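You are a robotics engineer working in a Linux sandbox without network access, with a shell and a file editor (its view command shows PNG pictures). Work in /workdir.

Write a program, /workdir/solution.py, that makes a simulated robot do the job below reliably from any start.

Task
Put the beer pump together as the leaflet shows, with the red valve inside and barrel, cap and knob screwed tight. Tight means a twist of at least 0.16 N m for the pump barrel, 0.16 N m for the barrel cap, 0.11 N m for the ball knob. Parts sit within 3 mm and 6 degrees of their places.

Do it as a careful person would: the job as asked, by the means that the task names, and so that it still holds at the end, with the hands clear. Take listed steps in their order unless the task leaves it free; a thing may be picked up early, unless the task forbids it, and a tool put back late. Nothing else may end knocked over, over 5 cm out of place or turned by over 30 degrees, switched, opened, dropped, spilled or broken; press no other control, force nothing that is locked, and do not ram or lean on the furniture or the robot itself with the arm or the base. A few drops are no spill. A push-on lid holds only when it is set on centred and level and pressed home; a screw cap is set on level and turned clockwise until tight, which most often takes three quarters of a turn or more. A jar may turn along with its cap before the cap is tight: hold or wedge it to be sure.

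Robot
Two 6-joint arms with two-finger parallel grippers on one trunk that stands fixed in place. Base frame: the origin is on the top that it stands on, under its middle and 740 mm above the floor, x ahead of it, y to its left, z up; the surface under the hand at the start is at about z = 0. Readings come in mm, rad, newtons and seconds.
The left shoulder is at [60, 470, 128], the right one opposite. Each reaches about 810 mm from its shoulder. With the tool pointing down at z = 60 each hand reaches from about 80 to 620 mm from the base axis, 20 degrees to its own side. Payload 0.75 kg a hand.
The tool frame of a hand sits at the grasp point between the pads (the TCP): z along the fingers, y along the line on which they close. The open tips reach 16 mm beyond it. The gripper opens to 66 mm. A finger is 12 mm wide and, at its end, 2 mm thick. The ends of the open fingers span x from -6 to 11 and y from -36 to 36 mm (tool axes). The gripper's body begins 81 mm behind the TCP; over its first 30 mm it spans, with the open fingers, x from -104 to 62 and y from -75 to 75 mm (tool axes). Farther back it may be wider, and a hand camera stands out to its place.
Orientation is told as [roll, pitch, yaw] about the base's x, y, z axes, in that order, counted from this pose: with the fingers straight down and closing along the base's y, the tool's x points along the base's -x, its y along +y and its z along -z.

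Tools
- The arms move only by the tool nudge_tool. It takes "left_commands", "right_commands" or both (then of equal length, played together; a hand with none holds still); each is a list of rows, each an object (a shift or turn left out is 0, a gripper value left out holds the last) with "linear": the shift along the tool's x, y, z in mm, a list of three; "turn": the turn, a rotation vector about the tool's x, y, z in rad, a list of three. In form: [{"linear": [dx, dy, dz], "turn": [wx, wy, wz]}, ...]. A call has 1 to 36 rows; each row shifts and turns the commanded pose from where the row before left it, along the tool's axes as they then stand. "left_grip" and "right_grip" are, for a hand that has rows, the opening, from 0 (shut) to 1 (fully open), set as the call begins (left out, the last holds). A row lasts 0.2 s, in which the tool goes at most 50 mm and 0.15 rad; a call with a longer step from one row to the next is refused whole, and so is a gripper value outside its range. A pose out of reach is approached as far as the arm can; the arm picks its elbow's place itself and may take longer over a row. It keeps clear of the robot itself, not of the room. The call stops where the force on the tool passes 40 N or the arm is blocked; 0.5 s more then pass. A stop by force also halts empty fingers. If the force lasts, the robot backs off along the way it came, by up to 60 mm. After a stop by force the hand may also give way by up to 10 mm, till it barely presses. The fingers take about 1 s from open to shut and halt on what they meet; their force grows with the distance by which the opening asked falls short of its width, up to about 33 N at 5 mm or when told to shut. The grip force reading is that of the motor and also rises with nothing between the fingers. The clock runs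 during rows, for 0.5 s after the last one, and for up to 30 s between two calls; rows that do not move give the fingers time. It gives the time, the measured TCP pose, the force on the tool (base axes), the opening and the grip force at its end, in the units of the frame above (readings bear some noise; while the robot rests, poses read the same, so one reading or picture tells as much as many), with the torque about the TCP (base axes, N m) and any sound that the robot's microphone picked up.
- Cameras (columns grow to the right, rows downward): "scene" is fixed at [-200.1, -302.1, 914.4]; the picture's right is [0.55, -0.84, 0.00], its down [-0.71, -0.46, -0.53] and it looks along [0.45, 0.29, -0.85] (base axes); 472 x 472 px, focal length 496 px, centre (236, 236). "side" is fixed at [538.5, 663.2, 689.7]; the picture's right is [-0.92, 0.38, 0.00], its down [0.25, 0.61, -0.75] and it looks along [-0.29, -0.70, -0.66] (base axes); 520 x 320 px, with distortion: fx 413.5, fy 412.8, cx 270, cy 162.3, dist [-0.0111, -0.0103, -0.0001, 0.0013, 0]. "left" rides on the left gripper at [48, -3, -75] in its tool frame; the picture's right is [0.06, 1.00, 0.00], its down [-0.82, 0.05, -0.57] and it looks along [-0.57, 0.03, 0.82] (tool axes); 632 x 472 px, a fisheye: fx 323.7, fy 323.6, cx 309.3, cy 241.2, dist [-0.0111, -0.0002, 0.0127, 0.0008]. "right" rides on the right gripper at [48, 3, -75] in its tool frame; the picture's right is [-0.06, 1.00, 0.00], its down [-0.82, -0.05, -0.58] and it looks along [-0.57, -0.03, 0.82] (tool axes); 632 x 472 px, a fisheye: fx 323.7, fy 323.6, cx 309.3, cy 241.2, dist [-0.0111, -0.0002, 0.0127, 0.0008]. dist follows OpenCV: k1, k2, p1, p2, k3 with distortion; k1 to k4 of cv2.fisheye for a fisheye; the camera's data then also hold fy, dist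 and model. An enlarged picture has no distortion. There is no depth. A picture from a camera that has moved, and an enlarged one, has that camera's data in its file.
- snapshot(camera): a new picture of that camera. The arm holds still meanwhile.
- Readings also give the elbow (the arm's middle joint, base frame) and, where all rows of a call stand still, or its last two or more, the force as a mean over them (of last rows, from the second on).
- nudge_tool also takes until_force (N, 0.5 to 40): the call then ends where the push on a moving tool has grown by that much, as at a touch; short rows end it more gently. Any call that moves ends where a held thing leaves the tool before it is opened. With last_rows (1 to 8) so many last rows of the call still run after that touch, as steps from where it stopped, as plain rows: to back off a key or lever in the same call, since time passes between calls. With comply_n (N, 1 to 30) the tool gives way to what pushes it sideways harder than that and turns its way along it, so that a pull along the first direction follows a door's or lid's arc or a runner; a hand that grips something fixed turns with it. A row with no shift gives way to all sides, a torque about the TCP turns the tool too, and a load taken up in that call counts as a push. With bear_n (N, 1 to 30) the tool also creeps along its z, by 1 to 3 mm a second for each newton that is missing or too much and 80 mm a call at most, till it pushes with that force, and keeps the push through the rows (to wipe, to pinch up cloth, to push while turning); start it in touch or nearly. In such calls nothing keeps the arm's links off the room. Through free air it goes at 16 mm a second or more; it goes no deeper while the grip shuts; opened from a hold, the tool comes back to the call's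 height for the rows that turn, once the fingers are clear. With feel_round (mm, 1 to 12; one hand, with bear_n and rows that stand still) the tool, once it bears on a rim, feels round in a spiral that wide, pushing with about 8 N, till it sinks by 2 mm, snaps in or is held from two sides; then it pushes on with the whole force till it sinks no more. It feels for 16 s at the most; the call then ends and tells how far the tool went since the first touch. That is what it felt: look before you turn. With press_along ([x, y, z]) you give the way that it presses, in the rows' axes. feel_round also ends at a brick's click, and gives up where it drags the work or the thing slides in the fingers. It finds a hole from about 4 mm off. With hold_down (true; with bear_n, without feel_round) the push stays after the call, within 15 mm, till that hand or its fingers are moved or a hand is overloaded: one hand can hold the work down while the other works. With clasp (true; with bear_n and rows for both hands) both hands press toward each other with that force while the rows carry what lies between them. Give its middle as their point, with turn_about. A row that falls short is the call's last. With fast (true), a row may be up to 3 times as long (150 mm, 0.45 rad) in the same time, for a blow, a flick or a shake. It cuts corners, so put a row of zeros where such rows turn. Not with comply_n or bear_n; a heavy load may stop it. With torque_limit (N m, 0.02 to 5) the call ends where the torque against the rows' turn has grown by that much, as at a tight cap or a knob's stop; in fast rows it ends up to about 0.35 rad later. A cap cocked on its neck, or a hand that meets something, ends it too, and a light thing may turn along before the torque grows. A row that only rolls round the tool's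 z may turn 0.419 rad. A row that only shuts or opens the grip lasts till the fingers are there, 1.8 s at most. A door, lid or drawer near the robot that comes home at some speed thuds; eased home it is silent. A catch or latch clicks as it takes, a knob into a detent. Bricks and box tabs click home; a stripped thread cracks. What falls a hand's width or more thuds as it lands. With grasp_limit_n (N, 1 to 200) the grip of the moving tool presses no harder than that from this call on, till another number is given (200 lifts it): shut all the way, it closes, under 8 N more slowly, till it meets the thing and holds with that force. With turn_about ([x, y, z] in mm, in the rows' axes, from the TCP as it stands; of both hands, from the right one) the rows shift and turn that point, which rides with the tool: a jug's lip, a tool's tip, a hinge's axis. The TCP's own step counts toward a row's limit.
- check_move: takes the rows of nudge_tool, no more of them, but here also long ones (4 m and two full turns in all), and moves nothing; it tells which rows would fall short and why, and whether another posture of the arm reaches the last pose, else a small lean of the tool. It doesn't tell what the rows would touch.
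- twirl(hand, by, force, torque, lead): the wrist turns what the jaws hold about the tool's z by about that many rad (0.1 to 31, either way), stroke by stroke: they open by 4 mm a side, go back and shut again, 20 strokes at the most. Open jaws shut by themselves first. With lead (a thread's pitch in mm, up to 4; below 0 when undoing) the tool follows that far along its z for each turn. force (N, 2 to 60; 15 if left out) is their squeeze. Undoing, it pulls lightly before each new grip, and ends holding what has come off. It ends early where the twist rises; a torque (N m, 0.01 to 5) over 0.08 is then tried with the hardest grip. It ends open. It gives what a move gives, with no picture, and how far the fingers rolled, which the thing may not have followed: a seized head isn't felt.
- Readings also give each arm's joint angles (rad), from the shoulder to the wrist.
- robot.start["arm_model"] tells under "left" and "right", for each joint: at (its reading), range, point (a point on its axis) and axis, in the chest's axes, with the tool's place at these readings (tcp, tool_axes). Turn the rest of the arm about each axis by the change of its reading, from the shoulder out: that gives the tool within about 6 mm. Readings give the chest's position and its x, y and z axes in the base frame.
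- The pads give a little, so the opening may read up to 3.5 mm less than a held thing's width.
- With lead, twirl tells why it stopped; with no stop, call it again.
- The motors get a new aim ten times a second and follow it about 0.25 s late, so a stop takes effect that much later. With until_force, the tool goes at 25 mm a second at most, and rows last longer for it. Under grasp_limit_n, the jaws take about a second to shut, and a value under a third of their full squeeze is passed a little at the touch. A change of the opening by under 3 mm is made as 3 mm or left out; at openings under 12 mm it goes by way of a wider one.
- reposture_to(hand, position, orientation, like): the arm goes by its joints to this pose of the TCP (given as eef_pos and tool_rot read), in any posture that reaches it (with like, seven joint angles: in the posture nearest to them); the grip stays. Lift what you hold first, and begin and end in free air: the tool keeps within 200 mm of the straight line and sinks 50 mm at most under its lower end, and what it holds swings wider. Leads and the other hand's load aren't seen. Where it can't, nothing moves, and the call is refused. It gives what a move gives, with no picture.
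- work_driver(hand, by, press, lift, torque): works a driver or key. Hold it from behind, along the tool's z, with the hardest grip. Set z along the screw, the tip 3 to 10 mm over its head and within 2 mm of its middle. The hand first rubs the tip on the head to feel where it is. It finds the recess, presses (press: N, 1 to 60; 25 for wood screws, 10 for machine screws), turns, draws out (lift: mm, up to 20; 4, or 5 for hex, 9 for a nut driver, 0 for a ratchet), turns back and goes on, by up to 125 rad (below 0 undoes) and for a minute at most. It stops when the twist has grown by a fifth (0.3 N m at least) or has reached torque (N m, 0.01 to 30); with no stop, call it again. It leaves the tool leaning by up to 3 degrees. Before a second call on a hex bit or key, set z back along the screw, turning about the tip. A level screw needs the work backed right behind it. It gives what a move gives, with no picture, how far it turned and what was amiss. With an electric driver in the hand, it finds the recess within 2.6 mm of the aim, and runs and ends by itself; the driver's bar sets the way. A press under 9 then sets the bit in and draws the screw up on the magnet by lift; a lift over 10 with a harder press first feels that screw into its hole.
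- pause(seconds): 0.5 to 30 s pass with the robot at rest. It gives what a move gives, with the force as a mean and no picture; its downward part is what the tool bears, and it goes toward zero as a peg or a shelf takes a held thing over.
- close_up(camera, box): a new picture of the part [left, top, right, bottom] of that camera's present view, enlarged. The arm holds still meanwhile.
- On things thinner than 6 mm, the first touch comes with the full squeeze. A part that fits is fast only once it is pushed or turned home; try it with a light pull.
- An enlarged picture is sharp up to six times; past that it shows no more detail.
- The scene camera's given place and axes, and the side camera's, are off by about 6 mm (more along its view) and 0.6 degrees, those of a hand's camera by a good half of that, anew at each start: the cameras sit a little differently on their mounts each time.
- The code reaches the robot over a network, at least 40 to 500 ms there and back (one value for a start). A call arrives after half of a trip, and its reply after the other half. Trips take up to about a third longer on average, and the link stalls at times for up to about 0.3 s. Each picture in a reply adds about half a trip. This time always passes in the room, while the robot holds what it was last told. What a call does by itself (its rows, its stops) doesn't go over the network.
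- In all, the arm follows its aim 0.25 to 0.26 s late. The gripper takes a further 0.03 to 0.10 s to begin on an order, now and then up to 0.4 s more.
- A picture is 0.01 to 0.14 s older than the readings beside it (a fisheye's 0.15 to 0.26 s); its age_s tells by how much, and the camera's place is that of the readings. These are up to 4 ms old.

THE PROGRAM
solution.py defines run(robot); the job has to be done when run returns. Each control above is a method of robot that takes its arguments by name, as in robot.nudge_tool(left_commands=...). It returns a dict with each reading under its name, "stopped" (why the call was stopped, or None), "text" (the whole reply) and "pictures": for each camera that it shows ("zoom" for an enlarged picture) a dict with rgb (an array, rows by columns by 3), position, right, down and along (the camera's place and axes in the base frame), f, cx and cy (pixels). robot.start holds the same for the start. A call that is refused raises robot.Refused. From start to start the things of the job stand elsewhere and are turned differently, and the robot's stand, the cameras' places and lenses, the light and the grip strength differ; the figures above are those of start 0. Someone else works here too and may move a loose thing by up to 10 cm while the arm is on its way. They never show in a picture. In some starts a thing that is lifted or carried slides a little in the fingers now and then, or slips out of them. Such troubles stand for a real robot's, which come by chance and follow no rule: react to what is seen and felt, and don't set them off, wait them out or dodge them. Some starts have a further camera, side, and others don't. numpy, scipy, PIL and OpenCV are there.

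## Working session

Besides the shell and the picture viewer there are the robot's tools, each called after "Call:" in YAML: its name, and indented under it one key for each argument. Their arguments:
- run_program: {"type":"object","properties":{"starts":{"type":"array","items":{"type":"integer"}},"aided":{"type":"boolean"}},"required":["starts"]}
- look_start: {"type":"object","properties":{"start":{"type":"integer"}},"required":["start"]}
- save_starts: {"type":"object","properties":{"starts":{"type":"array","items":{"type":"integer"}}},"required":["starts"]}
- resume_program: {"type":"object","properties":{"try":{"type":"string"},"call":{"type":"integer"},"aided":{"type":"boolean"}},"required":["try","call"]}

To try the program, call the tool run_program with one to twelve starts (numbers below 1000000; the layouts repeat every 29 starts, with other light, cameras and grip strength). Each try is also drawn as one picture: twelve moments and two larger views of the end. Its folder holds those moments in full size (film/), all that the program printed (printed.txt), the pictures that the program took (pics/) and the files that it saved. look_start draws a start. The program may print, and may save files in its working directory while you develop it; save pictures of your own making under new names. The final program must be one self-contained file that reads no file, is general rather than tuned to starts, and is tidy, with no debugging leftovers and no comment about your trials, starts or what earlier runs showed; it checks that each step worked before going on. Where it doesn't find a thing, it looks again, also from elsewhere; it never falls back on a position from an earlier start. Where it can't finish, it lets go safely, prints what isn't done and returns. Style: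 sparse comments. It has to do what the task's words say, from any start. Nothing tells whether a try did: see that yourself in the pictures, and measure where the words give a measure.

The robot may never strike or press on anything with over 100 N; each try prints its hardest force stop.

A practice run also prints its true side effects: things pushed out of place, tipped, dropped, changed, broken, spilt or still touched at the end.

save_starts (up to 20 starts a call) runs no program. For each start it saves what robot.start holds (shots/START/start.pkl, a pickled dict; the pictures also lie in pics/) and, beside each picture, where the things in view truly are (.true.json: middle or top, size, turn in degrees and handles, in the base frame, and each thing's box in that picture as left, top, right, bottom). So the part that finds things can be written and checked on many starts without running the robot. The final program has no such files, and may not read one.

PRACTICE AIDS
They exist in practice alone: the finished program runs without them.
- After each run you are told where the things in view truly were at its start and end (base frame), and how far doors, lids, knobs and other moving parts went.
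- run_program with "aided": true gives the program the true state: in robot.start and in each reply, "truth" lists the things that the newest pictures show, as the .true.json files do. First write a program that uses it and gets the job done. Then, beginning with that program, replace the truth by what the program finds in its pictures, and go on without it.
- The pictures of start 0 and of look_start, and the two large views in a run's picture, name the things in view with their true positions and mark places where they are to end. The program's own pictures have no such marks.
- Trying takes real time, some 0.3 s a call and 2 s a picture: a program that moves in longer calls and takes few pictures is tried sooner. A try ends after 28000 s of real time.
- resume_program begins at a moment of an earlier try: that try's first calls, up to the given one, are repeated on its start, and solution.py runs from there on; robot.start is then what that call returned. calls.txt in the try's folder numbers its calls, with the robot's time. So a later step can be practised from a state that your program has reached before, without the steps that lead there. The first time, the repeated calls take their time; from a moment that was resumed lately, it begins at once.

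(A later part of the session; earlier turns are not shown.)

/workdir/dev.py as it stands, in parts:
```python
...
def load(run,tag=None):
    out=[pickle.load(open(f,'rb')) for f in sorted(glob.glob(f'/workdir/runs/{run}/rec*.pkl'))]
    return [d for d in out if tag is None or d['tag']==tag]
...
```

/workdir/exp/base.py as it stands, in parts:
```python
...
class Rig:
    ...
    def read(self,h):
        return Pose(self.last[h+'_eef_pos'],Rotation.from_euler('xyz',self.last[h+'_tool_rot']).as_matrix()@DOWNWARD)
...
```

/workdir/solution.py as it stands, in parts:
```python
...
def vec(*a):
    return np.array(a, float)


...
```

```bash
cd /workdir && cat src/b_fit.py src/c_shapes.py
```

```text
# ---------------------------------------------------------------- pictures

class View:
    """A picture with its lens; `at` is the camera's pose in the frame that things are fitted in."""

    def __init__(self, pic, at=None):
        self.rgb = pic["rgb"]
        self.h, self.w = self.rgb.shape[:2]
        self.f = float(pic["f"])
        self.scale = vec(self.f, pic.get("fy", self.f))
        self.centre = vec(pic["cx"], pic["cy"]) - 0.5
        self.model, self.dist = pic.get("model"), pic.get("dist")
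        self.told = Pose(pic["position"], rot(rotvec(np.c_[pic["right"], pic["down"], pic["along"]])))
        self.at = at or self.told
        self.hidden = np.zeros((self.h, self.w), np.uint8)
        self._tones = None

    def lens(self, x):
        if self.model == "fisheye":
            r = np.hypot(x[..., 0], x[..., 1]) + 1e-9
            t = np.minimum(np.arctan2(r, x[..., 2]), 1.6)
            k, s = self.dist, t * t
            u = x[..., :2] * (t * (1 + s * (k[0] + s * (k[1] + s * (k[2] + s * k[3])))) / r)[..., None]
        else:
            u = x[..., :2] / np.maximum(x[..., 2:], 1.0)
            if self.model:
                s = np.minimum((u * u).sum(-1, keepdims=True), 1.0)
                u = u * (1 + s * (self.dist[0] + s * self.dist[1]))
        return u * self.scale + self.centre

    def project(self, X):
        return self.lens((np.asarray(X, float) - self.at.p) @ self.at.R)

    def ray(self, px):
        u = (np.asarray(px, float) - self.centre) / self.scale
        if self.model == "fisheye":
            d = t = np.linalg.norm(u, axis=-1, keepdims=True) + 1e-9
            for _ in range(5):
                s, k = t * t, self.dist
                t = d / (1 + s * (k[0] + s * (k[1] + s * (k[2] + s * k[3]))))
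            return np.concatenate([u * np.sin(t) / d, np.cos(t)], -1) @ self.at.R.T
        return unit(np.concatenate([u, np.ones_like(u[..., :1])], -1)) @ self.at.R.T

    def on_level(self, px, z):
        d = self.ray(px)
        return self.at.p + d * (z - self.at.p[2]) / np.minimum(d[..., 2:], -1e-3)

    def shows(self, px, margin=2):
        ok = (px[..., 0] >= margin) & (px[..., 0] < self.w - 1 - margin)
        ok &= (px[..., 1] >= margin) & (px[..., 1] < self.h - 1 - margin)
        i = np.where(ok[..., None], np.round(px), 0).astype(int)
        return ok & (self.hidden[i[..., 1], i[..., 0]] == 0)

    @property
    def tones(self):
        """Per pixel: darkness, redness against greenness, and paleness."""
        if self._tones is None:
            c = cv2.GaussianBlur(self.rgb.astype(np.float32), (0, 0), 0.9)
            r, g, b = c[..., 0], c[..., 1], c[..., 2]
            level = float(np.percentile(c.mean(2), 80)) + 10
            self._tones = np.dstack([-c.mean(2) / level, (r - g) / level * 1.5, (b - 0.6 * r) / level * 1.8])
        return self._tones


def sample(img, px):
    px = np.asarray(px, np.float32)
    flat = px.reshape(-1, 2)
    pad = -len(flat) % 500
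    flat = np.concatenate([flat, np.zeros((pad + 500, 2), np.float32)]).reshape(-1, 500, 2)
    out = cv2.remap(img, flat, None, cv2.INTER_LINEAR, borderMode=cv2.BORDER_REPLICATE)
    return out.reshape((-1,) + img.shape[2:])[:px.size // 2].reshape(px.shape[:-1] + img.shape[2:])


# ---------------------------------------------------------------- shapes

AIR, METAL, WHITE, RED, GREEN, BLACK = range(6)


class Shape:
    """A solid made of turned pieces, rods, balls and rounded bars, and the edges that it shows."""

    def __init__(self):
        self.solids, self.rings, self.rods, self.balls = [], [], [], []

    def turned(self, stuff, outline, bore=0.0, rings=None, sides=True):
        o = np.array(outline, float)
        zs = o[:, 1] + 1e-4 * np.arange(len(o))

        def inside(X, e):
            r, z = np.hypot(X[..., 0], X[..., 1]), X[..., 2]
            reach = np.minimum(np.interp(z - e, zs, o[:, 0]), np.interp(z + e, zs, o[:, 0]))
            return (z > zs[0] + e) & (z < zs[-1] - e) & (r < reach - e) & (r > (bore + e if bore else -1))
        wide = o[:, 0].max()
        self.solids.append((stuff, inside, vec(-wide, -wide, zs[0]), vec(wide, wide, zs[-1])))
        self.rings += [(r, z, False) for r, z in (o if rings is None else o[list(rings)])]
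        if sides:
            self.rods += [(vec(0, 0, a[1]), vec(0, 0, b[1]), a[0], b[0]) for a, b in zip(o, o[1:]) if b[1] - a[1] > 2.5]
        return self

    def crease(self, *rings):
        self.rings += [(r, z, True) for r, z in rings]
        return self

    def rod(self, stuff, a, b, ra, rb, edges=True):
        a, b = vec(*a), vec(*b)

        def inside(X, e):
            t = np.clip((X - a) @ (b - a) / ((b - a) @ (b - a)), 0, 1)
            return np.linalg.norm(X - a - t[..., None] * (b - a), axis=-1) < ra + (rb - ra) * t - e
        self.solids.append((stuff, inside, np.minimum(a - ra, b - rb), np.maximum(a + ra, b + rb)))
        if edges:
            self.rods.append((a, b, ra, rb))
        return self

    def ball(self, stuff, c, r):
        c = vec(*c)
        self.solids.append((stuff, lambda X, e: np.linalg.norm(X - c, axis=-1) < r - e, c - r, c + r))
        self.balls.append((c, r))
        return self

    def bar(self, stuff, c, half, r):
        c, core = vec(*c), vec(*half) - r
        self.solids.append((stuff, lambda X, e: np.linalg.norm(np.maximum(np.abs(X - c) - core, 0), axis=-1) < r - e,
                            c - half, c + half))
        for k in range(3):
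            for s in ((1, 1), (1, -1), (-1, 1), (-1, -1)):
                self.rods.append((c + core * np.insert(s, k, -1), c + core * np.insert(s, k, 1), r, r))
        return self

    def outline(self, eye, counts=None):
        """Candidate edge points as seen from eye: places, tangents and whether each is a crease."""
        X, T, C = [], [], []
        for r, z, crease in self.rings:
            a = np.linspace(0, 2 * np.pi, 48, endpoint=False)
            X.append(np.c_[r * np.cos(a), r * np.sin(a), np.full(48, z)])
            T.append(np.c_[-np.sin(a), np.cos(a), np.zeros(48)])
            C.append(np.full(48, crease))
        counts = counts or [int(np.clip(norm(b - a) / 2.5, 2, 24)) for a, b, _, _ in self.rods]
        for (a, b, ra, rb), n in zip(self.rods, counts):
            u = unit(b - a)
            along = (eye - a) @ u
            e1 = eye - a - along * u
            d = norm(e1) + 1e-6
            e1, c = e1 / d, np.clip((ra + (rb - ra) * along / norm(b - a)) / d, -1, 1)
            t = ((np.arange(n) + 0.5) / n)[:, None]
            for s in (1, -1):
                w = c * e1 + s * np.sqrt(1 - c * c) * np.cross(u, e1) if abs(c) < 1 else np.zeros(3)
                X.append(a + ra * w + t * (b - a + (rb - ra) * w))
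                T.append(np.tile(unit(b - a + (rb - ra) * w), (n, 1)))
                C.append(np.zeros(n, bool))
        for c, r in self.balls:
            d = norm(eye - c)
            F = swing(UP, eye - c)
            n = int(np.clip(4 * r, 16, 64))
            a = np.linspace(0, 2 * np.pi, n, endpoint=False)
            k = r * np.sqrt(max(1 - (r / d) ** 2, 0))
            X.append(c + np.c_[k * np.cos(a), k * np.sin(a), np.full(n, r * r / d)] @ F.T)
            T.append(np.c_[-np.sin(a), np.cos(a), np.zeros(n)] @ F.T)
            C.append(np.zeros(n, bool))
        return np.concatenate(X), np.concatenate(T), np.concatenate(C)

    def first_hit(self, X, toward, steps, e):
        stuff = np.zeros((len(X), len(steps)), np.uint8)
        slope = 1 / np.where(np.abs(toward) < 1e-9, 1e-9, toward)
        for s, inside, low, high in self.solids:
            a, b = (low - X) * slope, (high - X) * slope
            i, k = np.nonzero((steps > np.minimum(a, b).max(1)[:, None]) & (steps < np.maximum(a, b).min(1)[:, None]))
            hit = inside(X[i] + steps[k, None] * toward[i], e)
            stuff[i[hit], k[hit]] = s
        return stuff[np.arange(len(X)), np.argmax(stuff > 0, 1)]

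    def edges(self, eye):
        """The visible edges: index, place, sideways direction, and the stuff on either side."""
        X, T, C = self.outline(eye)
        toward = unit(eye - X)
        far = np.r_[np.arange(120, 24, -4.0), np.arange(24, 4, -1.0), np.arange(4, -0.1, -0.5)]
        i = np.nonzero((self.first_hit(X, toward, far, 0.2) == AIR) & (np.abs((T * toward).sum(1)) < 0.97))[0]
        N = unit(np.cross(T[i], toward[i]))
        both = np.r_[far, -far[-2::-1]]
        plus, minus = (self.first_hit(X[i] + s * 0.6 * N, toward[i], both, 0.0) for s in (1, -1))
        use = (plus != minus) | C[i]
        return i[use], X[i][use], N[use], plus[use], minus[use]


def contrast(plus, minus):
    """For each edge, the mix of tones that rises across it; all zero where the way isn't known."""
    out = np.zeros((len(plus), 3))
    top, s = np.maximum(plus, minus), np.where(plus > minus, 1.0, -1.0)
    for stuff, channel, sign in ((BLACK, 0, 1), (GREEN, 1, -1), (RED, 1, 1), (WHITE, 2, 1)):
        m = (top == stuff) & (plus != minus)
        out[m, channel] = sign * s[m]
    return out


class Sight:
    """The edges of one shape in one view."""

    def __init__(self, view, shape, pose):
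        self.view = view
        self.index, self.X, self.N, plus, minus = shape.edges(pose.inv()(view.at.p))
        self.mix = contrast(plus, minus)
        self.known = self.mix.any(1)
        self.stuff = np.maximum(plus, minus)
        self.place(pose)

    def place(self, pose):
        self.px = self.view.project(pose(self.X))
        d = self.view.project(pose(self.X + 0.1 * self.N)) - self.px
        self.n = unit(d)
        self.per_mm = float(np.median(np.linalg.norm(d, axis=1))) * 10 if len(d) else 1.0

    def strength(self, px, gap=1.0):
        """How well each edge shows if it lies at px (edges, places, 2)."""
        n = self.n[:, None] * gap
        d = sample(self.view.tones, px + n) - sample(self.view.tones, px - n)
        s = np.where(self.known[:, None], (d * self.mix[:, None]).sum(2), 0.7 * np.linalg.norm(d, axis=2))
        return np.where(self.view.shows(px), s, 0)

    def best_shift(self, reach):
        """The shift in the picture, up to reach pixels, that lays the edges best."""
        best, step = np.zeros(2), max(reach / 12, 1.0)
        while True:
            g = np.arange(-reach, reach + 0.1, step)
            S = best + np.stack(np.meshgrid(g, g), -1).reshape(-1, 2)
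            s = self.strength(self.px[:, None] + S, max(step, 1.0))
            best = S[np.argmax((np.clip(s, -0.1, 0.3) * np.where(self.known, 1, 0.4)[:, None]).sum(0))]
            if step <= 1.5:
                return best
            reach, step = 1.5 * step, max(step / 3, 1.0)

    def search(self, reach):
        """Each edge's offset along its normal, and the weight that it earns."""
        step = 0.5 if reach < 8 else 1.0
        t = np.arange(-np.ceil(reach) - 1, np.ceil(reach) + 1.1, step)
        s = self.strength(self.px[:, None] + t[None, :, None] * self.n[:, None])
        peak = (s[:, 1:-1] >= s[:, :-2]) & (s[:, 1:-1] > s[:, 2:])
        k = np.argmax(np.where(peak, s[:, 1:-1], -1) * np.exp(-0.7 * (t[1:-1] / reach) ** 2), 1) + 1
        i = np.arange(len(k))
        a, b, c = s[i, k - 1], s[i, k], s[i, k + 1]
        off = t[k] + step * np.clip(0.5 * (a - c) / np.minimum(a - 2 * b + c, -1e-6), -0.5, 0.5)
        self.seen = self.view.shows(self.px, 3)
        weight = np.clip((b - 0.025) / 0.06, 0, 1) * peak[i, k - 1] * self.seen
        return off, weight * np.where(self.known, 1.0, 0.5)


class Fit:
    """A fitted pose, its information matrix (shift, turn about its origin) and how well it shows."""

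    def __init__(self, pose, info, share, count):
        self.pose, self.info, self.share, self.count = pose, info, share, count


def fit(views, shape, pose, loose, reach=3.0, shift=0.0, prior=None):
    """Lays the shape's edges on those of the views. loose: spreads about the prior pose (or a covariance)."""
    loose = np.asarray(loose, float)
    hold = np.diag(1 / loose ** 2) if loose.ndim == 1 else np.linalg.inv(loose)
    prior = prior or pose
    sights = [Sight(v, shape, pose) for v in views]
    plan = [1, 1, 0.7, 0.5, 0.35, 0.25, 0.15, 0.1, 0.1]
    info = np.zeros((6, 6))
    for it, part in enumerate(([None] if shift else []) + plan):
        if it in (1, 3, 6):
            sights = [Sight(v, shape, pose) for v in views]
        rows = []
        for s in sights:
            if len(s.X) == 0:
                continue
            s.place(pose)
            if part is None:
                off, w, r = s.n @ s.best_shift(shift * s.per_mm), s.view.shows(s.px) * 1.0, 6.0
            else:
                r = max(reach * part * s.per_mm, 2.0)
                off, w = s.search(r)
            eps = (0.05, 0.05, 0.05, 5e-4, 5e-4, 5e-4)
            J = np.stack([((s.view.project(nudged(pose, e * np.eye(6)[k])(s.X)) - s.px) * s.n).sum(1) / e
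                          for k, e in enumerate(eps)], 1)
            rows.append((s, J, off, w, r))
        if not rows:
            return Fit(pose, info, 0.0, 0)
        d = np.zeros(6)
        for _ in range(5):
            info, b = np.zeros((6, 6)), -hold @ offset(pose, prior)
            for s, J, off, w, r in rows:
                k = w / (1 + ((off - J @ d) / (0.35 * r)) ** 2) / (1.2 + 0.25 * r + 0.12 * s.per_mm) ** 2
                info += J.T @ (J * k[:, None])
                b += J.T @ (k * off)
            d = np.linalg.solve(info + hold, b)
        pose = nudged(pose, d)
    good = total = 0.0
    for s, J, off, w, r in rows:
        worth = s.seen * np.where(s.known, 1.0, 0.3)
        good += (worth * (w > 0.2) * (np.abs(off - J @ d) < 1.0 + 0.12 * s.per_mm)).sum()
        total += worth.sum()
    out = Fit(pose, info, good / max(total, 1), good)
    out.sights = sights
    return out


# ---------------------------------------------------------------- the parts, z along the pump's axis

def body_shape():
    s = Shape()
    s.turned(METAL, [(29, 12), (21.5, 21), (21.5, 63), (24, 63), (24, 72)], rings=[], sides=False).crease((24, 71.8))
    s.turned(METAL, [(15, 72), (15, 83), (14.2, 84)], bore=7, rings=[], sides=False).crease((14.2, 84), (7.3, 83.6))
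    s.turned(BLACK, [(34, 0), (34, 9), (29, 12)])
    for k in (1, -1):
        s.bar(BLACK, (0, k * 44, 34), (7.9, 24, 10), 5.1)
    for a, b in (((-20, 0, 54), (-55, 0, 54)), ((-55, 0, 54), (-63, 0, 46)), ((-63, 0, 46), (-63, 0, 33))):
        s.rod(METAL, a, b, 5, 5, edges=False)
    return s.rod(BLACK, (-47.1, 0, 60), (-50.6, 0, 77), 3.1, 5.2).ball(BLACK, (-50.6, 0, 77), 5.2)
```

```bash
cd /workdir && cat src/d_arm.py; cat dev.py; cat sheet.py
```

```text
# ---------------------------------------------------------------- the arms

MOUNT = {"left": Pose([48, -3, -74.5], rot([-0.4905, -0.4612, 1.4597])),
         "right": Pose([48, 3, -74.5], rot([-0.4687, -0.4979, 1.5745]))}
# What may differ between the readings and the true arm: joint zeros, give under weight, camera mount, foot.
ERROR_SPREAD = vec(0.025, 0.02, 0.02, 0.06, 0.045, 0.045, 0.001, 0.0015, 0.01, 0.01,
                   2.5, 2.5, 2.5, 0.005, 0.005, 0.005, 2.5, 2.5, 1.5, 0.002, 0.002)
FRICTION = vec(5.5, 8.5, 7.5, 2.3, 2.7, 4.5) * 1e-3
SAG = vec(0, 2.5, 3.6, 0, 0, 0) * 1e-3
OPENING = 66.0


def true_joints(hand, errors, q):
    return q + errors[:6] + np.r_[0, errors[6:10], 0] * gravity(hand, q)


def foot(hand, errors):
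    R = rot(np.r_[errors[19:21], 0])
    return Pose(shoulder(hand) - R @ shoulder(hand) + errors[16:19], R)


def true_cameras(hand, errors, q):
    p, R = chain(hand, true_joints(hand, errors, q))[:2]
    F, M = foot(hand, errors), nudged(MOUNT[hand], errors[10:16])
    return F(p + R @ M.p), F.R @ R @ M.R


def hand_balls(width):
    """Balls (x, y, z, radius in the tool frame) that cover a hand; the first ten are the fingers."""
    finger = [(2, 3, 9, 6), (2, 6, -4, 9), (2, 10, -21, 13), (0, 16, -44, 19), (0, 15, -68, 20)]
    return np.array([(x, s * (width / 2 + y), z, r) for x, y, z, r in finger for s in (1, -1)]
                    + [(x, y, -100, 22) for x in (-18, 18) for y in (-56, -19, 19, 56)]
                    + [(48, 0, -80, 17), (-48, 0, -115, 26), (-82, 0, -108, 31), (0, 0, -150, 42), (0, 0, -200, 48)])


def finger_corners(width, s):
    y = width / 2
    return np.array([(x, s * (y + dy), z) for x, dy, z in FINGER])


FINGER = [(-3, -1, 17), (7, -1, 17), (-3, 3, 17), (7, 3, 17), (-12, -1, -8), (12, -1, -8),
          (-16, -1, -82), (16, -1, -82), (-16, 38, -48), (16, 38, -48), (-16, 38, -82), (16, 38, -82)]


class Arm:
    def __init__(self, job, hand):
        self.job, self.hand = job, hand
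        self.errors = np.zeros(len(ERROR_SPREAD))
        self.slack = np.zeros(6)
        self.held = None
        self.update(job.robot.start)
        self.resync()

    def update(self, reply):
        h = self.hand
        R = Rotation.from_euler("xyz", reply[h + "_tool_rot"]).as_matrix() @ DOWNWARD
        self.read = Pose(reply[h + "_eef_pos"], R)
        self.q = self.joints_of(self.read, np.delete(reply[h + "_joint angles"], 2))
        self.width = float(reply[h + "_grip_width"])
        self.force = vec(*reply.get(h + "_mean force", reply[h + "_ft_force"]))

    def joints_of(self, read, near):
        q = inverse(self.hand, read, near[4] < 0)
        return q if q is not None and np.abs(q - near).max() < 0.15 else np.array(near, float)

    def resync(self):
        self.aim_q = self.q - SAG * gravity(self.hand, self.q)
        self.aim = forward(self.hand, self.aim_q)
        self.slack[:] = 0

    def pose_at(self, q):
        return foot(self.hand, self.errors) @ forward(self.hand, true_joints(self.hand, self.errors, q))

    @property
    def pose(self):
        return self.pose_at(self.q)

    @property
    def mount(self):
        return nudged(MOUNT[self.hand], self.errors[10:16])

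    def solve(self, pose, margin=0.07):
        """The joint readings at which the tool truly has this pose; None if out of reach."""
        t = inverse(self.hand, foot(self.hand, self.errors).inv() @ pose)
        if t is None:
            return None
        q = 2 * t - true_joints(self.hand, self.errors, t)
        q += t - true_joints(self.hand, self.errors, q)
        return q if within(q, margin) else None

    def balls(self, Q, width=None, load=True):
        """Balls that cover the arm and its load, at each of these postures."""
        p, R, elbow, wrist, _ = chain(self.hand, true_joints(self.hand, self.errors, np.atleast_2d(Q)))
        B = hand_balls(self.width if width is None else width)
        if self.held and load:
            part, grip = self.held
            B = np.r_[B, np.c_[grip(part.balls[:, :3]), part.balls[:, 3]]]
        links = [wrist + t * (elbow - wrist) for t in (0.15, 0.3, 0.47, 0.64, 0.82, 1)]
        links += [elbow + t * (shoulder(self.hand) - elbow) for t in (0.2, 0.4, 0.6)]
        X = np.concatenate([p[:, None] + B[:, :3] @ R.transpose(0, 2, 1), np.stack(links, 1)], 1)
        return foot(self.hand, self.errors)(X), np.r_[B[:, 3], 50, 44, 32, 32, 34, 44, 38, 34, 34]

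    def room(self, Q, skip=(), width=None, load=True, floor=True):
        """How far the arm stays from everything at each posture (mm)."""
        return self.job.clearance(self, *self.balls(Q, width, load), skip, floor)

    # ---- moving

    def command(self, poses, grip=None, **options):
        rows, at = [], self.aim
        for pose in poses:
            d = at.inv() @ pose
            rows.append({"linear": d.p.tolist(), "turn": rotvec(d.R).tolist()})
            at = pose
        options[self.hand + "_commands"] = rows
        if grip is not None:
            options[self.hand + "_grip"] = float(np.clip(grip / OPENING, 0, 1))
        reply = self.job.call("nudge_tool", **options)
        self.aim = at
        self.aim_q = self.joints_of(at, self.q)
        if reply["stopped"] or norm(at.p - self.read.p) > 60:
            self.resync()
        return reply

    def aims(self, path, step, ease):
        """Rows for a path of postures, each led by as much as friction and weight hold the joints back."""
        path = np.array([self.q] + list(path))
        P, R = chain(self.hand, path)[:2]
        cost = np.maximum(np.linalg.norm(np.diff(P, axis=0), axis=1) / step, np.abs(np.diff(path, axis=0)).max(1) / 0.22)
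        turn = np.linalg.norm(Rotation.from_matrix(R[1:] @ R[:-1].transpose(0, 2, 1)).as_rotvec(), axis=1)
        length = np.r_[0, np.cumsum(np.maximum(cost, turn / min(0.115, step / 200)) + 1e-9)]
        pace = np.ones(int(np.ceil(length[-1] + (1.0 if ease and length[-1] > 0.6 else 0))))
        if ease and len(pace) > 1:
            pace[[0, -1]] = 0.5
        marks = np.cumsum(pace) / pace.sum() * length[-1]
        Q = np.stack([np.interp(marks, length, path[:, j]) for j in range(6)], 1)
        out, joint, lead = [], self.q.copy(), np.zeros(6)
        for q in Q:
            moving = np.abs(q - joint) > 0.0007
            lead = np.where(moving, np.sign(q - joint), lead)
            joint = np.where(moving, q, joint)
            out.append(q + FRICTION * lead - SAG * gravity(self.hand, q) + self.slack)
        poses, at = [], self.aim
        for q in out:
            d = offset(forward(self.hand, q), at)
            n = int(max(norm(d[:3]) / 48, norm(d[3:]) / 0.147)) + 1
            poses += [nudged(at, d * (k + 1) / n) for k in range(n)]
            at = poses[-1]
        return poses, lead

    def follow(self, path, step=36.0, grip=None, ease=True, learn=True, **options):
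        poses, lead = self.aims(path, step, ease)
        for k in range(0, len(poses), 36):
            reply = self.command(poses[k:k + 36], grip, **options)
            if reply["stopped"]:
                return reply
        miss = path[-1] - self.q
        if learn and np.abs(miss).max() > 0.06:
            self.resync()
        elif learn:
            self.slack += 0.55 * miss * np.abs(lead)
            if np.abs(self.slack).max() > 0.03:
                self.aim_q = self.aim_q - self.slack
                self.aim = forward(self.hand, self.aim_q)
                self.slack[:] = 0
        return reply

    def straight(self, a, b):
        d = offset(b, a)
        n = int(max(norm(d[:3]) / 8, norm(d[3:]) / 0.04)) + 1
        path = [self.solve(nudged(a, d * (k + 1) / n), 0.01) for k in range(n)]
        return None if any(q is None for q in path) else path

    def line(self, pose, step=25.0, **options):
        path = self.straight(self.pose, pose)
        if path is None:
            raise Trouble("the %s arm can't reach" % self.hand)
        return self.follow(path, step, **options)

    def settle(self, pose, tolerance=0.7, point=(0, 0, 0), tries=6):
        """Corrects until that point of the tool is in its place; height counts for less."""
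        for k in range(tries + 1):
            miss = (pose(point) - self.pose(point)) * (1, 1, 0.4)
            if norm(miss) < tolerance * (1 + 0.1 * k) and norm(offset(pose, self.pose)[3:]) < 0.02:
                return True
            if k < tries:
                self.line(pose, ease=False)
        return False

    def route(self, goal, skip=(), want=22.0):
        """A clear way through joint space, or None."""
        ends = self.room([self.q, goal], skip)

        def leg(a, b):
            return a + np.linspace(0, 1, int(np.abs(b - a).max() / 0.025) + 2)[:, None] * (b - a)

        def clear(a, b):
            Q = leg(a, b)
            need = np.minimum(want, np.minimum(ends[0] - 1.5 + 35 * np.abs(Q - self.q).max(1),
                                               ends[1] - 1.5 + 35 * np.abs(Q - goal).max(1)))
            return bool(np.all(self.room(Q, skip) >= need))

        def raised(q, by):
            pose = self.pose_at(q)
            return self.solve(pose.moved(UP * by + 0.25 * by * (shoulder(self.hand) - pose.p) * (1, 1, 0) / 500))

        ways = [[self.q, goal]]
        for a, b in ((0, 60), (60, 0), (60, 60), (0, 140), (140, 0), (140, 140), (220, 0), (0, 220), (220, 220)):
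            ways.append([self.q] + [raised(q, h) for q, h in ((self.q, a), (goal, b)) if h] + [goal])
        way = next((w for w in ways if all(q is not None for q in w) and all(map(clear, w, w[1:]))), None)
        way = way or self.search(goal, clear)
        return way and list(np.concatenate([leg(a, b)[1:] for a, b in zip(way, way[1:])]))

    def search(self, goal, clear):
        rng = self.job.rng
        low = np.maximum(np.minimum(self.q, goal) - vec(0.7, 0.9, 0.9, 0.6, 0.7, 1.0), Q_LOW + 0.1)
        high = np.minimum(np.maximum(self.q, goal) + vec(0.7, 0.4, 0.5, 0.6, 0.7, 1.0), Q_HIGH - 0.1)
        trees = [[[self.q]], [[goal]]]
        for k in range(900):
            grow, other = trees[k % 2], trees[1 - k % 2]
            to = rng.uniform(low, high)
            branch = min(grow, key=lambda w: norm(w[-1] - to))
            to = branch[-1] + (to - branch[-1]) * min(1, rng.uniform(0.1, 0.7) / norm(to - branch[-1]))
            if not within(to) or not clear(branch[-1], to):
                continue
            grow.append(branch + [to])
            near = min(other, key=lambda w: norm(w[-1] - to))
            if clear(to, near[-1]):
                way = grow[-1] + near[::-1] if k % 2 == 0 else near + grow[-1][::-1]
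                short = [way.pop(0)]
                while way:
                    j = max(i for i in range(len(way)) if i == 0 or clear(short[-1], way[i]))
                    short.append(way[j])
                    way = way[j + 1:]
                return short
        return None

    def go(self, pose, skip=(), step=36.0, grip=None):
        goal = pose if isinstance(pose, np.ndarray) else self.solve(pose)
        if goal is None:
            raise Trouble("the %s arm can't reach" % self.hand)
        for _ in range(3):
            path = self.route(goal, skip) or self.route(goal, skip, 10.0)
            if not path:
                raise Trouble("the %s arm has no clear way" % self.hand)
            reply = self.follow(path, step, grip)
            if self.held and self.width < 0.6 * self.held[0].thinnest:
                raise Trouble("the %s slipped out" % self.held[0].name)
            if not reply["stopped"] and np.abs(goal - self.q).max() < 0.05:
                return
        raise Trouble("the %s arm doesn't get there" % self.hand)

    def grip(self, width, **options):
        return self.command([self.aim], width, **options)

    # ---- looking

    def prepared(self, pic):
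        view = View(pic)
        view.q = self.joints_of(view.told @ MOUNT[self.hand].inv(), self.q)
        view.arm = self
        view.at = self.pose_at(view.q) @ self.mount
        tool = view.at @ self.mount.inv()
        for s in (1, -1):
            cover(view, tool(finger_corners(self.width, s)))
        return view

    def snapshot(self):
        return self.prepared(self.job.call("snapshot", camera=self.hand)["pictures"][self.hand])

    def lens_view(self, pose=None):
        """The plain picture's geometry with the tool at a pose, for planning a look."""
        return View(self.job.robot.start["pictures"][self.hand], (pose or self.pose) @ self.mount)

    def close_up(self, points, spare):
        lens = self.lens_view()
        px = lens.project((np.atleast_2d(points)[:, None] + spare * np.r_[np.eye(3), -np.eye(3)]).reshape(-1, 3))
        size = vec(lens.w, lens.h)
        half = np.maximum((px.max(0) - px.min(0)) / 2, 35)
        middle = np.clip((px.max(0) + px.min(0)) / 2, 35, size - 35)
        box = np.r_[np.maximum(middle - half, 0), np.minimum(middle + half, size)]
        return self.prepared(self.job.call("close_up", camera=self.hand, box=[int(x) for x in box])["pictures"]["zoom"])


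def cover(view, corners):
    """Marks as hidden what a convex thing with these corners covers."""
    i, j = np.triu_indices(len(corners), 1)
    t = np.linspace(0, 1, 9)[:, None, None]
    X = (corners[i] * t + corners[j] * (1 - t)).reshape(-1, 3)
    X = X[(X - view.at.p) @ view.at.z > 4]
    if len(X) > 2:
        hull = cv2.convexHull(np.clip(view.project(X), -2e4, 2e4).astype(np.int32))
        cv2.fillConvexPoly(view.hidden, hull, 1)


class Calibration:
    """Works out both arms' errors from their cameras' sights of the pump body standing on the table."""

    def __init__(self, arms):
        self.arms = list(arms)
        self.stands, self.sights = [], []

    def new_stand(self, pose):
        self.stands.append(vec(pose.p[0], pose.p[1], bearing(pose.R[:, 0])))

    @property
    def body(self):
        x, y, yaw = self.stands[-1]
        return Pose([x, y, 0], about(2, yaw))

    def add(self, view, found):
        spread = np.linalg.inv(4 * found.info + 1e-9 * np.eye(6)) + np.diag(np.repeat([0.2, 0.001], 3) ** 2)
        weight = np.linalg.cholesky(np.linalg.inv(spread)).T
        self.sights.append((view.arm, view.q, len(self.stands) - 1, view.at.inv() @ found.pose, weight))
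        return self.solve()

    def solve(self):
        n = len(ERROR_SPREAD)
        before = np.array(self.stands)

        def misses(x):
            stands = before + x[2 * n:].reshape(-1, 3) * (10, 10, 0.1)
            out = np.zeros((len(self.sights), 6))
            for k, arm in enumerate(self.arms):
                own = [i for i, s in enumerate(self.sights) if s[0] is arm]
                if own:
                    _, q, stand, seen, weight = zip(*(self.sights[i] for i in own))
                    p, R = true_cameras(arm.hand, x[k * n:k * n + n] * ERROR_SPREAD, np.array(q))
                    at = stands[list(stand)]
                    shift = p + np.einsum("nij,nj->ni", R, [s.p for s in seen]) - at * (1, 1, 0)
                    turn = rotvec(R @ np.array([s.R for s in seen]) @ about(2, -at[:, 2]))
                    out[own] = np.einsum("nij,nj->ni", np.array(weight), np.c_[shift, turn])
            return out

        def residuals(x):
            m = misses(x)
            m = m / (1 + (m * m).sum(1, keepdims=True) / 60) ** 0.3
            # The tool's place is read nearly right in the middle of the work space.
            level = [(foot(a.hand, e) @ forward(a.hand, true_joints(a.hand, e, q))).p - forward(a.hand, q).p
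                     for a, e, q in zip(self.arms, x[:2 * n].reshape(2, n) * ERROR_SPREAD, [MIDDLE] * 2)]
            return np.r_[m.ravel(), x[:2 * n], 0.1 * x[2 * n:], np.ravel(level) / 7]

        start = np.r_[np.concatenate([a.errors / ERROR_SPREAD for a in self.arms]), np.zeros(before.size)]
        x = least_squares(residuals, start, method="lm", max_nfev=15 * len(start)).x
        for k, arm in enumerate(self.arms):
            arm.errors = x[k * n:k * n + n] * ERROR_SPREAD
        self.stands = list(before + x[2 * n:].reshape(-1, 3) * (10, 10, 0.1))
        return np.linalg.norm(misses(x), axis=1)


MIDDLE = vec(1.0, 0.3, 1.4, 0.0, 1.45, 0.9)

import pickle,glob,os,sys
np_=__import__('numpy'); np_.set_printoptions(precision=2,suppress=True,linewidth=200)
for f in sorted(glob.glob('/workdir/src/*.py')): exec(compile(open(f).read(),f,'exec'))
def load(run,tag=None):
    out=[pickle.load(open(f,'rb')) for f in sorted(glob.glob(f'/workdir/runs/{run}/rec*.pkl'))]
    return [d for d in out if tag is None or d['tag']==tag]
def draw(view,shape,pose,im=None,gamma=1):
    if im is None: im=(255*(view.rgb[...,::-1]/255.)**gamma).astype(np.uint8).copy()
    s=Sight(view,shape,pose)
    for p,k,ok in zip(s.px,s.known,view.shows(s.px)):
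        if ok: cv2.circle(im,tuple(int(x) for x in np.round(p*16)),18,(0,255,255) if k else (255,80,0),-1,cv2.LINE_AA,4)
    return im
def sheet(ims,cols,out='/workdir/v/a.png',scale=1):
    h=max(i.shape[0] for i in ims); w=max(i.shape[1] for i in ims)
    S=np.zeros((-(-len(ims)//cols)*h,cols*w,3),np.uint8)
    for k,i in enumerate(ims): S[(k//cols)*h:(k//cols)*h+i.shape[0],(k%cols)*w:(k%cols)*w+i.shape[1]]=i
    if scale!=1: S=cv2.resize(S,None,fx=scale,fy=scale,interpolation=cv2.INTER_AREA)
    cv2.imwrite(out,S)
def label(im,t,y=22):
    cv2.putText(im,str(t),(5,y),0,0.7,(0,0,0),4);cv2.putText(im,str(t),(5,y),0,0.7,(255,255,255),2); return im
def readpose(d,h=None):
    h=h or d['cam']; r=d['read']
    return Pose(r[h+'_eef_pos'],Rotation.from_euler('xyz',r[h+'_tool_rot']).as_matrix()@DOWNWARD)
def bundle(make,P,free,views,poses,loose,rounds=(3,2,1.5,1,1,.7),shift=20,minshare=0.15,eps=0.02):
    P=dict(P); poses=list(poses); pri=list(poses)
    for it,reach in enumerate(rounds):
        S=make(P); H=np.eye(len(free))/1.5**2; g=np.zeros(len(free)); sh=[]
        Ss=[make({**P,k:P[k]+eps}) for k in free]
        counts=[int(np.clip(norm(b - a) / 2.5, 2, 24)) for a, b, _, _ in S.rods]
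        for j,v in enumerate(views):
            F=fit([v],S,poses[j],loose,reach=reach+1,shift=shift if it<2 else 0,prior=pri[j]); poses[j]=pose=F.pose; sh.append(F.share)
            if F.share<minshare: continue
            s=Sight(v,S,pose); r=max(reach*s.per_mm,2); off,w=s.search(r)
            eye=pose.inv()(v.at.p)
            Jp=np.stack([((v.project(nudged(pose,e*np.eye(6)[k])(s.X))-s.px)*s.n).sum(1)/e for k,e in enumerate((.05,.05,.05,5e-4,5e-4,5e-4))],1)
            Js=np.stack([((v.project(pose(T.outline(eye,counts)[0][s.index]))-s.px)*s.n).sum(1)/eps for T in Ss],1)
            Js=np.where(np.abs(Js)>10*s.per_mm,0,Js)
            k=w/(1+(off/(0.4*r))**2)/s.per_mm**2*4
            A=Jp.T@(Jp*k[:,None])+np.diag(1/np.array(loose)**2); B=Jp.T@(Js*k[:,None]); Ai=np.linalg.inv(A)
            H+=Js.T@(Js*k[:,None])-B.T@Ai@B; g+=Js.T@(k*off)-B.T@Ai@(Jp.T@(k*off))
        d=np.linalg.solve(H,g); sd=np.sqrt(np.diag(np.linalg.inv(H)))
        for k,x in zip(free,d): P[k]=round(P[k]+float(np.clip(x,-2,2)),3)
        print(it,'share',np.round(np.percentile(sh,[10,50,90]),2),{k:round(P[k],2) for k in free},flush=True)
    print('sd',{k:round(float(x),2) for k,x in zip(free,sd)})
    return P,poses
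import cv2,numpy as np,sys
def sheet(files,cols,out,scale=1):
    ims=[cv2.imread(f) for f in files]
    h=max(i.shape[0] for i in ims); w=max(i.shape[1] for i in ims)
    rows=(len(ims)+cols-1)//cols
    S=np.zeros((rows*h,cols*w,3),np.uint8)
    for k,i in enumerate(ims): S[(k//cols)*h:(k//cols)*h+i.shape[0],(k%cols)*w:(k%cols)*w+i.shape[1]]=i
    if scale!=1: S=cv2.resize(S,None,fx=scale,fy=scale,interpolation=cv2.INTER_AREA)
    cv2.imwrite(out,S)
if __name__=='__main__':
    sheet(sys.argv[4:],int(sys.argv[2]),sys.argv[1],float(sys.argv[3]))
```

View /workdir/start0/pics/000_scene.png

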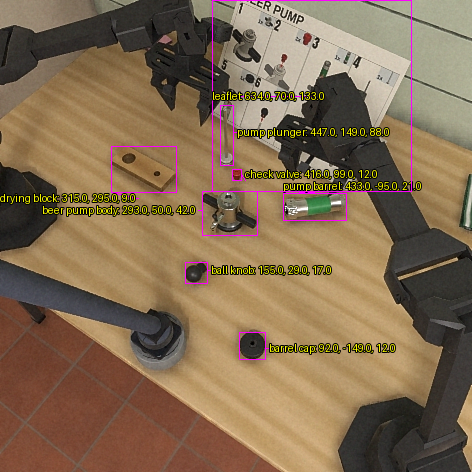

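```bash
cd /workdir && ls shots/0 shots/0/pics shots/pics 2>/dev/null | head -40; cat exp/e3.py exp/shapes0.py; python -c "
import json,glob
for s in range(29):
    T={}
    for f in glob.glob(f'shots/{s}/pics/*.true.json')+glob.glob(f'shots/{s}/*.true.json'):
        d=json.load(open(f))
        L=d if isinstance(d,list) else d.get('things',d)
        for t in L: T[t['name']]=t
    print(s,' '.join('%s(%d,%d%s)'%(n.split()[-1][:4],*T[n]['centre'][:2],',%d'%T[n]['yaw'] if n in('pump barrel','ball knob','drying block','leaflet') else '') for n in ['beer pump body','check valve','pump barrel','pump plunger','barrel cap','ball knob','drying block','leaflet'] if n in T))
"
```

```text
shots/0:
pics
start.pkl

shots/0/pics:
000_left.json
000_left.png
000_left.true.json
000_right.json
000_right.png
000_right.true.json
000_scene.json
000_scene.png
000_scene.true.json
000_side.json
000_side.png
000_side.true.json
def run(robot):
    g=Rig(robot); out=[]
    def qq(h): return min(inverse(h,g.read(h),-1),key=lambda q:norm(q-g.q(h)))
    def both(Q,n=1,still=0):
        k={}
        for h in SIDE:
            q0=min(inverse(h,g.cmd[h],-1),key=lambda q:norm(q-Q[h]))
            P=[forward(h,q0+(Q[h]-q0)*t)[0] for t in np.linspace(0,1,n+1)[1:]]; P+=[P[-1]]*still
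            k[h+'_commands']=g.rows(g.cmd[h],P); g.cmd[h]=P[-1]
        r=g.call('nudge_tool',**k)
        out.append({h:(Q[h].copy(),qq(h),r[h+'_ft_force'],r[h+'_wrist_torque']) for h in SIDE})
        return r
    for h in SIDE:
        P=Pose([260,200*SIDE[h],260],tool_axes(-SIDE[h]*0.9))
        r=g.call('reposture_to',hand=h,position=P.p.tolist(),orientation=[0,0,-SIDE[h]*0.9]); g.cmd[h]=P
        print(g.read(h).p-P.p, r[h+'_tool_rot'])
    print(r['text'][-600:])
    for p in ([260,200,260],[280,140,120],[200,330,330]):
        Q={h:inverse(h,Pose(vec(*p)*[1,SIDE[h],1],tool_axes(-SIDE[h]*0.9)))[0] for h in SIDE}
        both(Q,10)
        for d in [0.06,0,-0.06,0]: both({h:Q[h]+d for h in SIDE},3); both({h:Q[h]+d for h in SIDE},3)
        for d in list(np.arange(-1,-9,-1))+list(np.arange(-7,5,1)): both({h:Q[h]+d*0.005 for h in SIDE})
    pickle.dump(out,open('fr.pkl','wb'))
BP=dict(rb=32.,zb=8.,rb2=28.,zb2=11.,rt=21.5,zt=20.,rf=24.,zf0=63.,zf=72.,rs=15.,zs=84.,rs2=14.,rh=7.8,wx=7.,wz=32.,wh=10.,wr=3.,lx0=-48.,lx1=-51.,lz1=77.,lr0=3.,lr1=5.,w0=20.)
def body(p):
    globals().update(p)
    s=Shape()
    s.turned(METAL,[(rb2,zb2),(rt,zt),(rt,zf0),(rf,zf0),(rf,zf)],rings=[],sides=False).crease((rf,zf))
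    s.turned(METAL,[(rs,zf),(rs,zs-1),(rs2,zs)],bore=7,rings=[],sides=False).crease((rs2,zs),(rh,zs))
    s.turned(BLACK,[(rb,0),(rb,zb),(rb2,zb2)])
    for k in (1,-1): s.bar(BLACK,(0,k*(68+w0)/2,wz),(wx,(68-w0)/2,wh),wr)
    s.rod(METAL,(-20,0,53),(-56,0,53),5,5,False).rod(METAL,(-56,0,53),(-64,0,43),5,5,False).rod(METAL,(-64,0,43),(-64,0,32),5,5,False)
    s.rod(BLACK,(lx0,0,60),(lx1,0,lz1),lr0,lr1).ball(BLACK,(lx1,0,lz1),lr1)
    return s
0 body(293,50) valv(416,99) barr(433,-95,-46) plun(447,149) cap(92,-149) knob(155,29,-99) bloc(315,295,-90) leaf(634,70,-94)
1 body(243,0) valv(444,344) barr(326,-335,41) plun(395,124) cap(293,-168) knob(458,-177,-21) bloc(265,245,-90) leaf(582,102,-93)
2 body(243,0) valv(349,303) barr(414,-311,-166) plun(192,117) cap(227,-182) knob(268,-254,82) bloc(265,245,-90) leaf(507,62,-97)
3 body(243,0) valv(154,253) barr(278,-203,175) plun(242,126) cap(436,-64) knob(416,-282,-15) bloc(265,245,-90) leaf(586,-125,-90)
4 body(293,-50) valv(231,272) barr(136,-112,-166) plun(286,66) cap(424,-256) knob(276,-252,63) bloc(315,195,-90) leaf(586,-33,-89)
5 body(243,0) valv(339,-17) barr(399,-155,-31) plun(150,289) cap(171,-183) knob(301,-305,29) bloc(265,245,-90) leaf(589,-28,-88)
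6 body(293,50) valv(143,113) barr(251,-180,-173) plun(332,173) cap(540,-162) knob(183,36,156) bloc(315,295,-90) leaf(603,122,-104)
7 body(243,0) valv(131,96) barr(368,-300,-141) plun(147,271) cap(93,3) knob(123,-145,174) bloc(265,245,-90) leaf(595,42,-93)
8 body(193,50) valv(227,147) barr(170,-86,-161) plun(150,268) cap(249,-266) knob(289,90,172) bloc(215,295,-90) leaf(537,-5,-88)
9 body(293,50) valv(197,130) barr(424,15,41) plun(117,245) cap(433,-184) knob(243,-78,-174) bloc(315,295,-90) leaf(637,151,-89)
10 body(293,50) valv(245,153) barr(130,55,55) plun(484,230) cap(455,-146) knob(426,-39,96) bloc(440,216,-90) leaf(619,-81,-88)
11 body(243,100) valv(158,140) barr(300,-249,-163) plun(337,287) cap(139,-93) knob(174,-253,145) bloc(265,345,-90) leaf(540,16,-100)
12 body(293,50) valv(288,178) barr(160,-178,10) plun(216,182) cap(455,-146) knob(279,-170,-178) bloc(315,295,-90) leaf(614,145,-103)
13 body(293,-50) valv(368,322) barr(283,-305,46) plun(329,88) cap(405,-180) knob(121,-33,-170) bloc(315,195,-90) leaf(554,19,-89)
14 body(243,100) valv(281,203) barr(149,66,-93) plun(148,179) cap(367,-160) knob(300,-35,177) bloc(265,345,-90) leaf(467,175,-99)
15 body(243,100) valv(175,208) barr(378,-102,-100) plun(126,206) cap(400,-252) knob(260,-71,-53) bloc(265,345,-90) leaf(592,204,-103)
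16 body(293,50) valv(203,20) barr(159,-111,54) plun(99,250) cap(316,-243) knob(321,-120,50) bloc(315,295,-90) leaf(629,59,-93)
17 body(293,50) valv(256,377) barr(379,-308,-35) plun(456,155) cap(438,-66) knob(136,-293,-161) bloc(315,295,-90) leaf(611,89,-93)
18 body(243,100) valv(450,326) barr(262,-259,-87) plun(140,199) cap(203,-128) knob(332,-96,-131) bloc(375,289,-79) leaf(599,167,-81)
19 body(293,-50) valv(159,-140) barr(216,-18,87) plun(126,257) cap(338,-316) knob(282,-184,70) bloc(315,195,-90) leaf(654,-92,-99)
20 body(293,50) valv(162,109) barr(312,-189,73) plun(400,372) cap(391,-59) knob(298,-291,-89) bloc(315,295,-90) leaf(605,39,-108)
21 body(293,50) valv(232,222) barr(418,-313,-56) plun(416,32) cap(361,-108) knob(122,-110,-73) bloc(315,295,-90) leaf(593,171,-80)
22 body(243,100) valv(85,212) barr(190,-278,-142) plun(147,129) cap(366,-115) knob(197,-43,73) bloc(265,345,-90) leaf(568,174,-103)
23 body(293,-50) valv(292,313) barr(473,-276,96) plun(122,180) cap(158,-192) knob(275,-207,87) bloc(315,195,-90) leaf(540,40,-94)
24 body(243,100) valv(127,170) barr(353,-225,-47) plun(146,65) cap(203,-44) knob(60,-144,172) bloc(265,345,-90) leaf(525,151,-108)
25 body(243,100) valv(125,192) barr(116,-166,87) plun(320,351) cap(238,-73) knob(277,-257,77) bloc(265,345,-90) leaf(495,167,-99)
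26 body(243,100) valv(291,220) barr(272,-75,-105) plun(177,225) cap(259,-263) knob(429,-186,178) bloc(265,345,-90) leaf(488,187,-107)
27 body(243,0) valv(338,327) barr(310,-179,91) plun(128,-34) cap(280,-311) knob(235,-134,-7) bloc(265,245,-90) leaf(530,50,-87)
28 body(193,-50) valv(250,342) barr(263,61,172) plun(295,252) cap(310,-384) knob(436,-263,135) bloc(215,195,-90) leaf(528,23,-83)
```

```bash
cd /workdir && python - <<'E'
import re
s=open('src/d_arm.py').read()
s=s.replace("FRICTION = vec(5.5, 8.5, 7.5, 2.3, 2.7, 4.5) * 1e-3\nSAG = vec(0, 2.5, 3.6, 0, 0, 0) * 1e-3","FRICTION = vec(4.9, 8.5, 7.0, 2.0, 3.0, 5.0) * 1e-3\nSAG = vec(0, 2.3, 2.4, 0, 0, 0) * 1e-3")
s=s.replace("""FINGER = [(-3, -1, 17), (7, -1, 17), (-3, 3, 17), (7, 3, 17), (-12, -1, -8), (12, -1, -8),
          (-16, -1, -82), (16, -1, -82), (-16, 38, -48), (16, 38, -48), (-16, 38, -82), (16, 38, -82)]""",
"""FINGER = [(-4, -1.5, 18), (8.5, -1.5, 18), (-4, 4, 18), (8.5, 4, 18), (-13, -1.5, -8), (13, -1.5, -8),
          (-17, -1.5, -82), (19, -1.5, -82), (-17, 42, -46), (19, 42, -46), (-17, 42, -82), (19, 42, -82)]""")
open('src/d_arm.py','w').write(s)
E
cat shots/0/pics/000_scene.true.json | head -c 2500; echo; cat shots/0/pics/000_left.json; ls runs/007_start20 | head -50; python sheet.py v/a.png 4 0.5 shots/{0,7,14,24}/pics/000_left.png shots/{0,7,14,24}/pics/000_right.png $(ls shots/*/pics/000_side.png | head -4)
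```

```text
{"time_s": 0.0, "things": [{"name": "check valve", "centre": [416.0, 99.0, 12.0], "size": [21.0, 21.0, 23.0], "yaw": 15.0, "tilt": 0, "foot_top_z": [0.0, 23.0], "box": [232, 169, 241, 180]}, {"name": "pump plunger", "centre": [447.0, 149.0, 88.0], "size": [31.0, 31.0, 176.0], "yaw": 139.0, "tilt": 0, "foot_top_z": [0.0, 176.0], "box": [220, 105, 233, 165]}, {"name": "pump barrel", "centre": [433.0, -95.0, 21.0], "size": [44.0, 44.0, 130.0], "yaw": -46.0, "tilt": 92, "foot_top_z": [-3.0, 45.0], "box": [283, 193, 346, 220]}, {"name": "barrel cap", "centre": [92.0, -149.0, 12.0], "size": [48.0, 48.0, 23.0], "yaw": -48.0, "tilt": 0, "foot_top_z": [0.0, 23.0], "box": [239, 332, 265, 359]}, {"name": "ball knob", "centre": [155.0, 29.0, 17.0], "size": [35.0, 35.0, 45.0], "yaw": -99.0, "tilt": 78, "foot_top_z": [-5.0, 38.0], "box": [185, 262, 207, 283]}, {"name": "beer pump body", "centre": [293.0, 50.0, 42.0], "size": [136.0, 102.0, 84.0], "yaw": -90.0, "tilt": 0, "foot_top_z": [0.0, 84.0], "box": [202, 191, 257, 235]}, {"name": "drying block", "centre": [315.0, 295.0, 9.0], "size": [150.0, 56.0, 18.0], "yaw": -90.0, "tilt": 0, "foot_top_z": [0.0, 18.0], "box": [111, 146, 176, 192]}, {"name": "leaflet", "centre": [634.0, 70.0, 133.0], "size": [420.0, 193.0, 265.0], "yaw": -94.0, "tilt": 0, "foot_top_z": [0.0, 265.0], "box": [212, 0, 411, 191]}]}
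{"position": [276.1, 139.2, 339.4], "right": [-0.0547, 0.9984, 0.0164], "down": [0.8249, 0.0359, 0.5641], "along": [0.5627, 0.0444, -0.8255], "f": 323.7, "cx": 309.3, "cy": 241.2, "fy": 323.6, "dist": [-0.0111, -0.0002, 0.0127, 0.0008], "model": "fisheye", "age_s": 0.175}calls.txt
film
film.png
pics
printed.txt
rec000.pkl
rec001.pkl
rec002.pkl
rec003.pkl
rec004.pkl
rec005.pkl
rec006.pkl
rec007.pkl
rec008.pkl
rec009.pkl
rec010.pkl
rec011.pkl
rec012.pkl
rec013.pkl
rec014.pkl
rec015.pkl
rec016.pkl
rec017.pkl
rec018.pkl
rec019.pkl
rec020.pkl
rec021.pkl
rec022.pkl
rec023.pkl
rec024.pkl
rec025.pkl
rec026.pkl
rec027.pkl
solution.py
```

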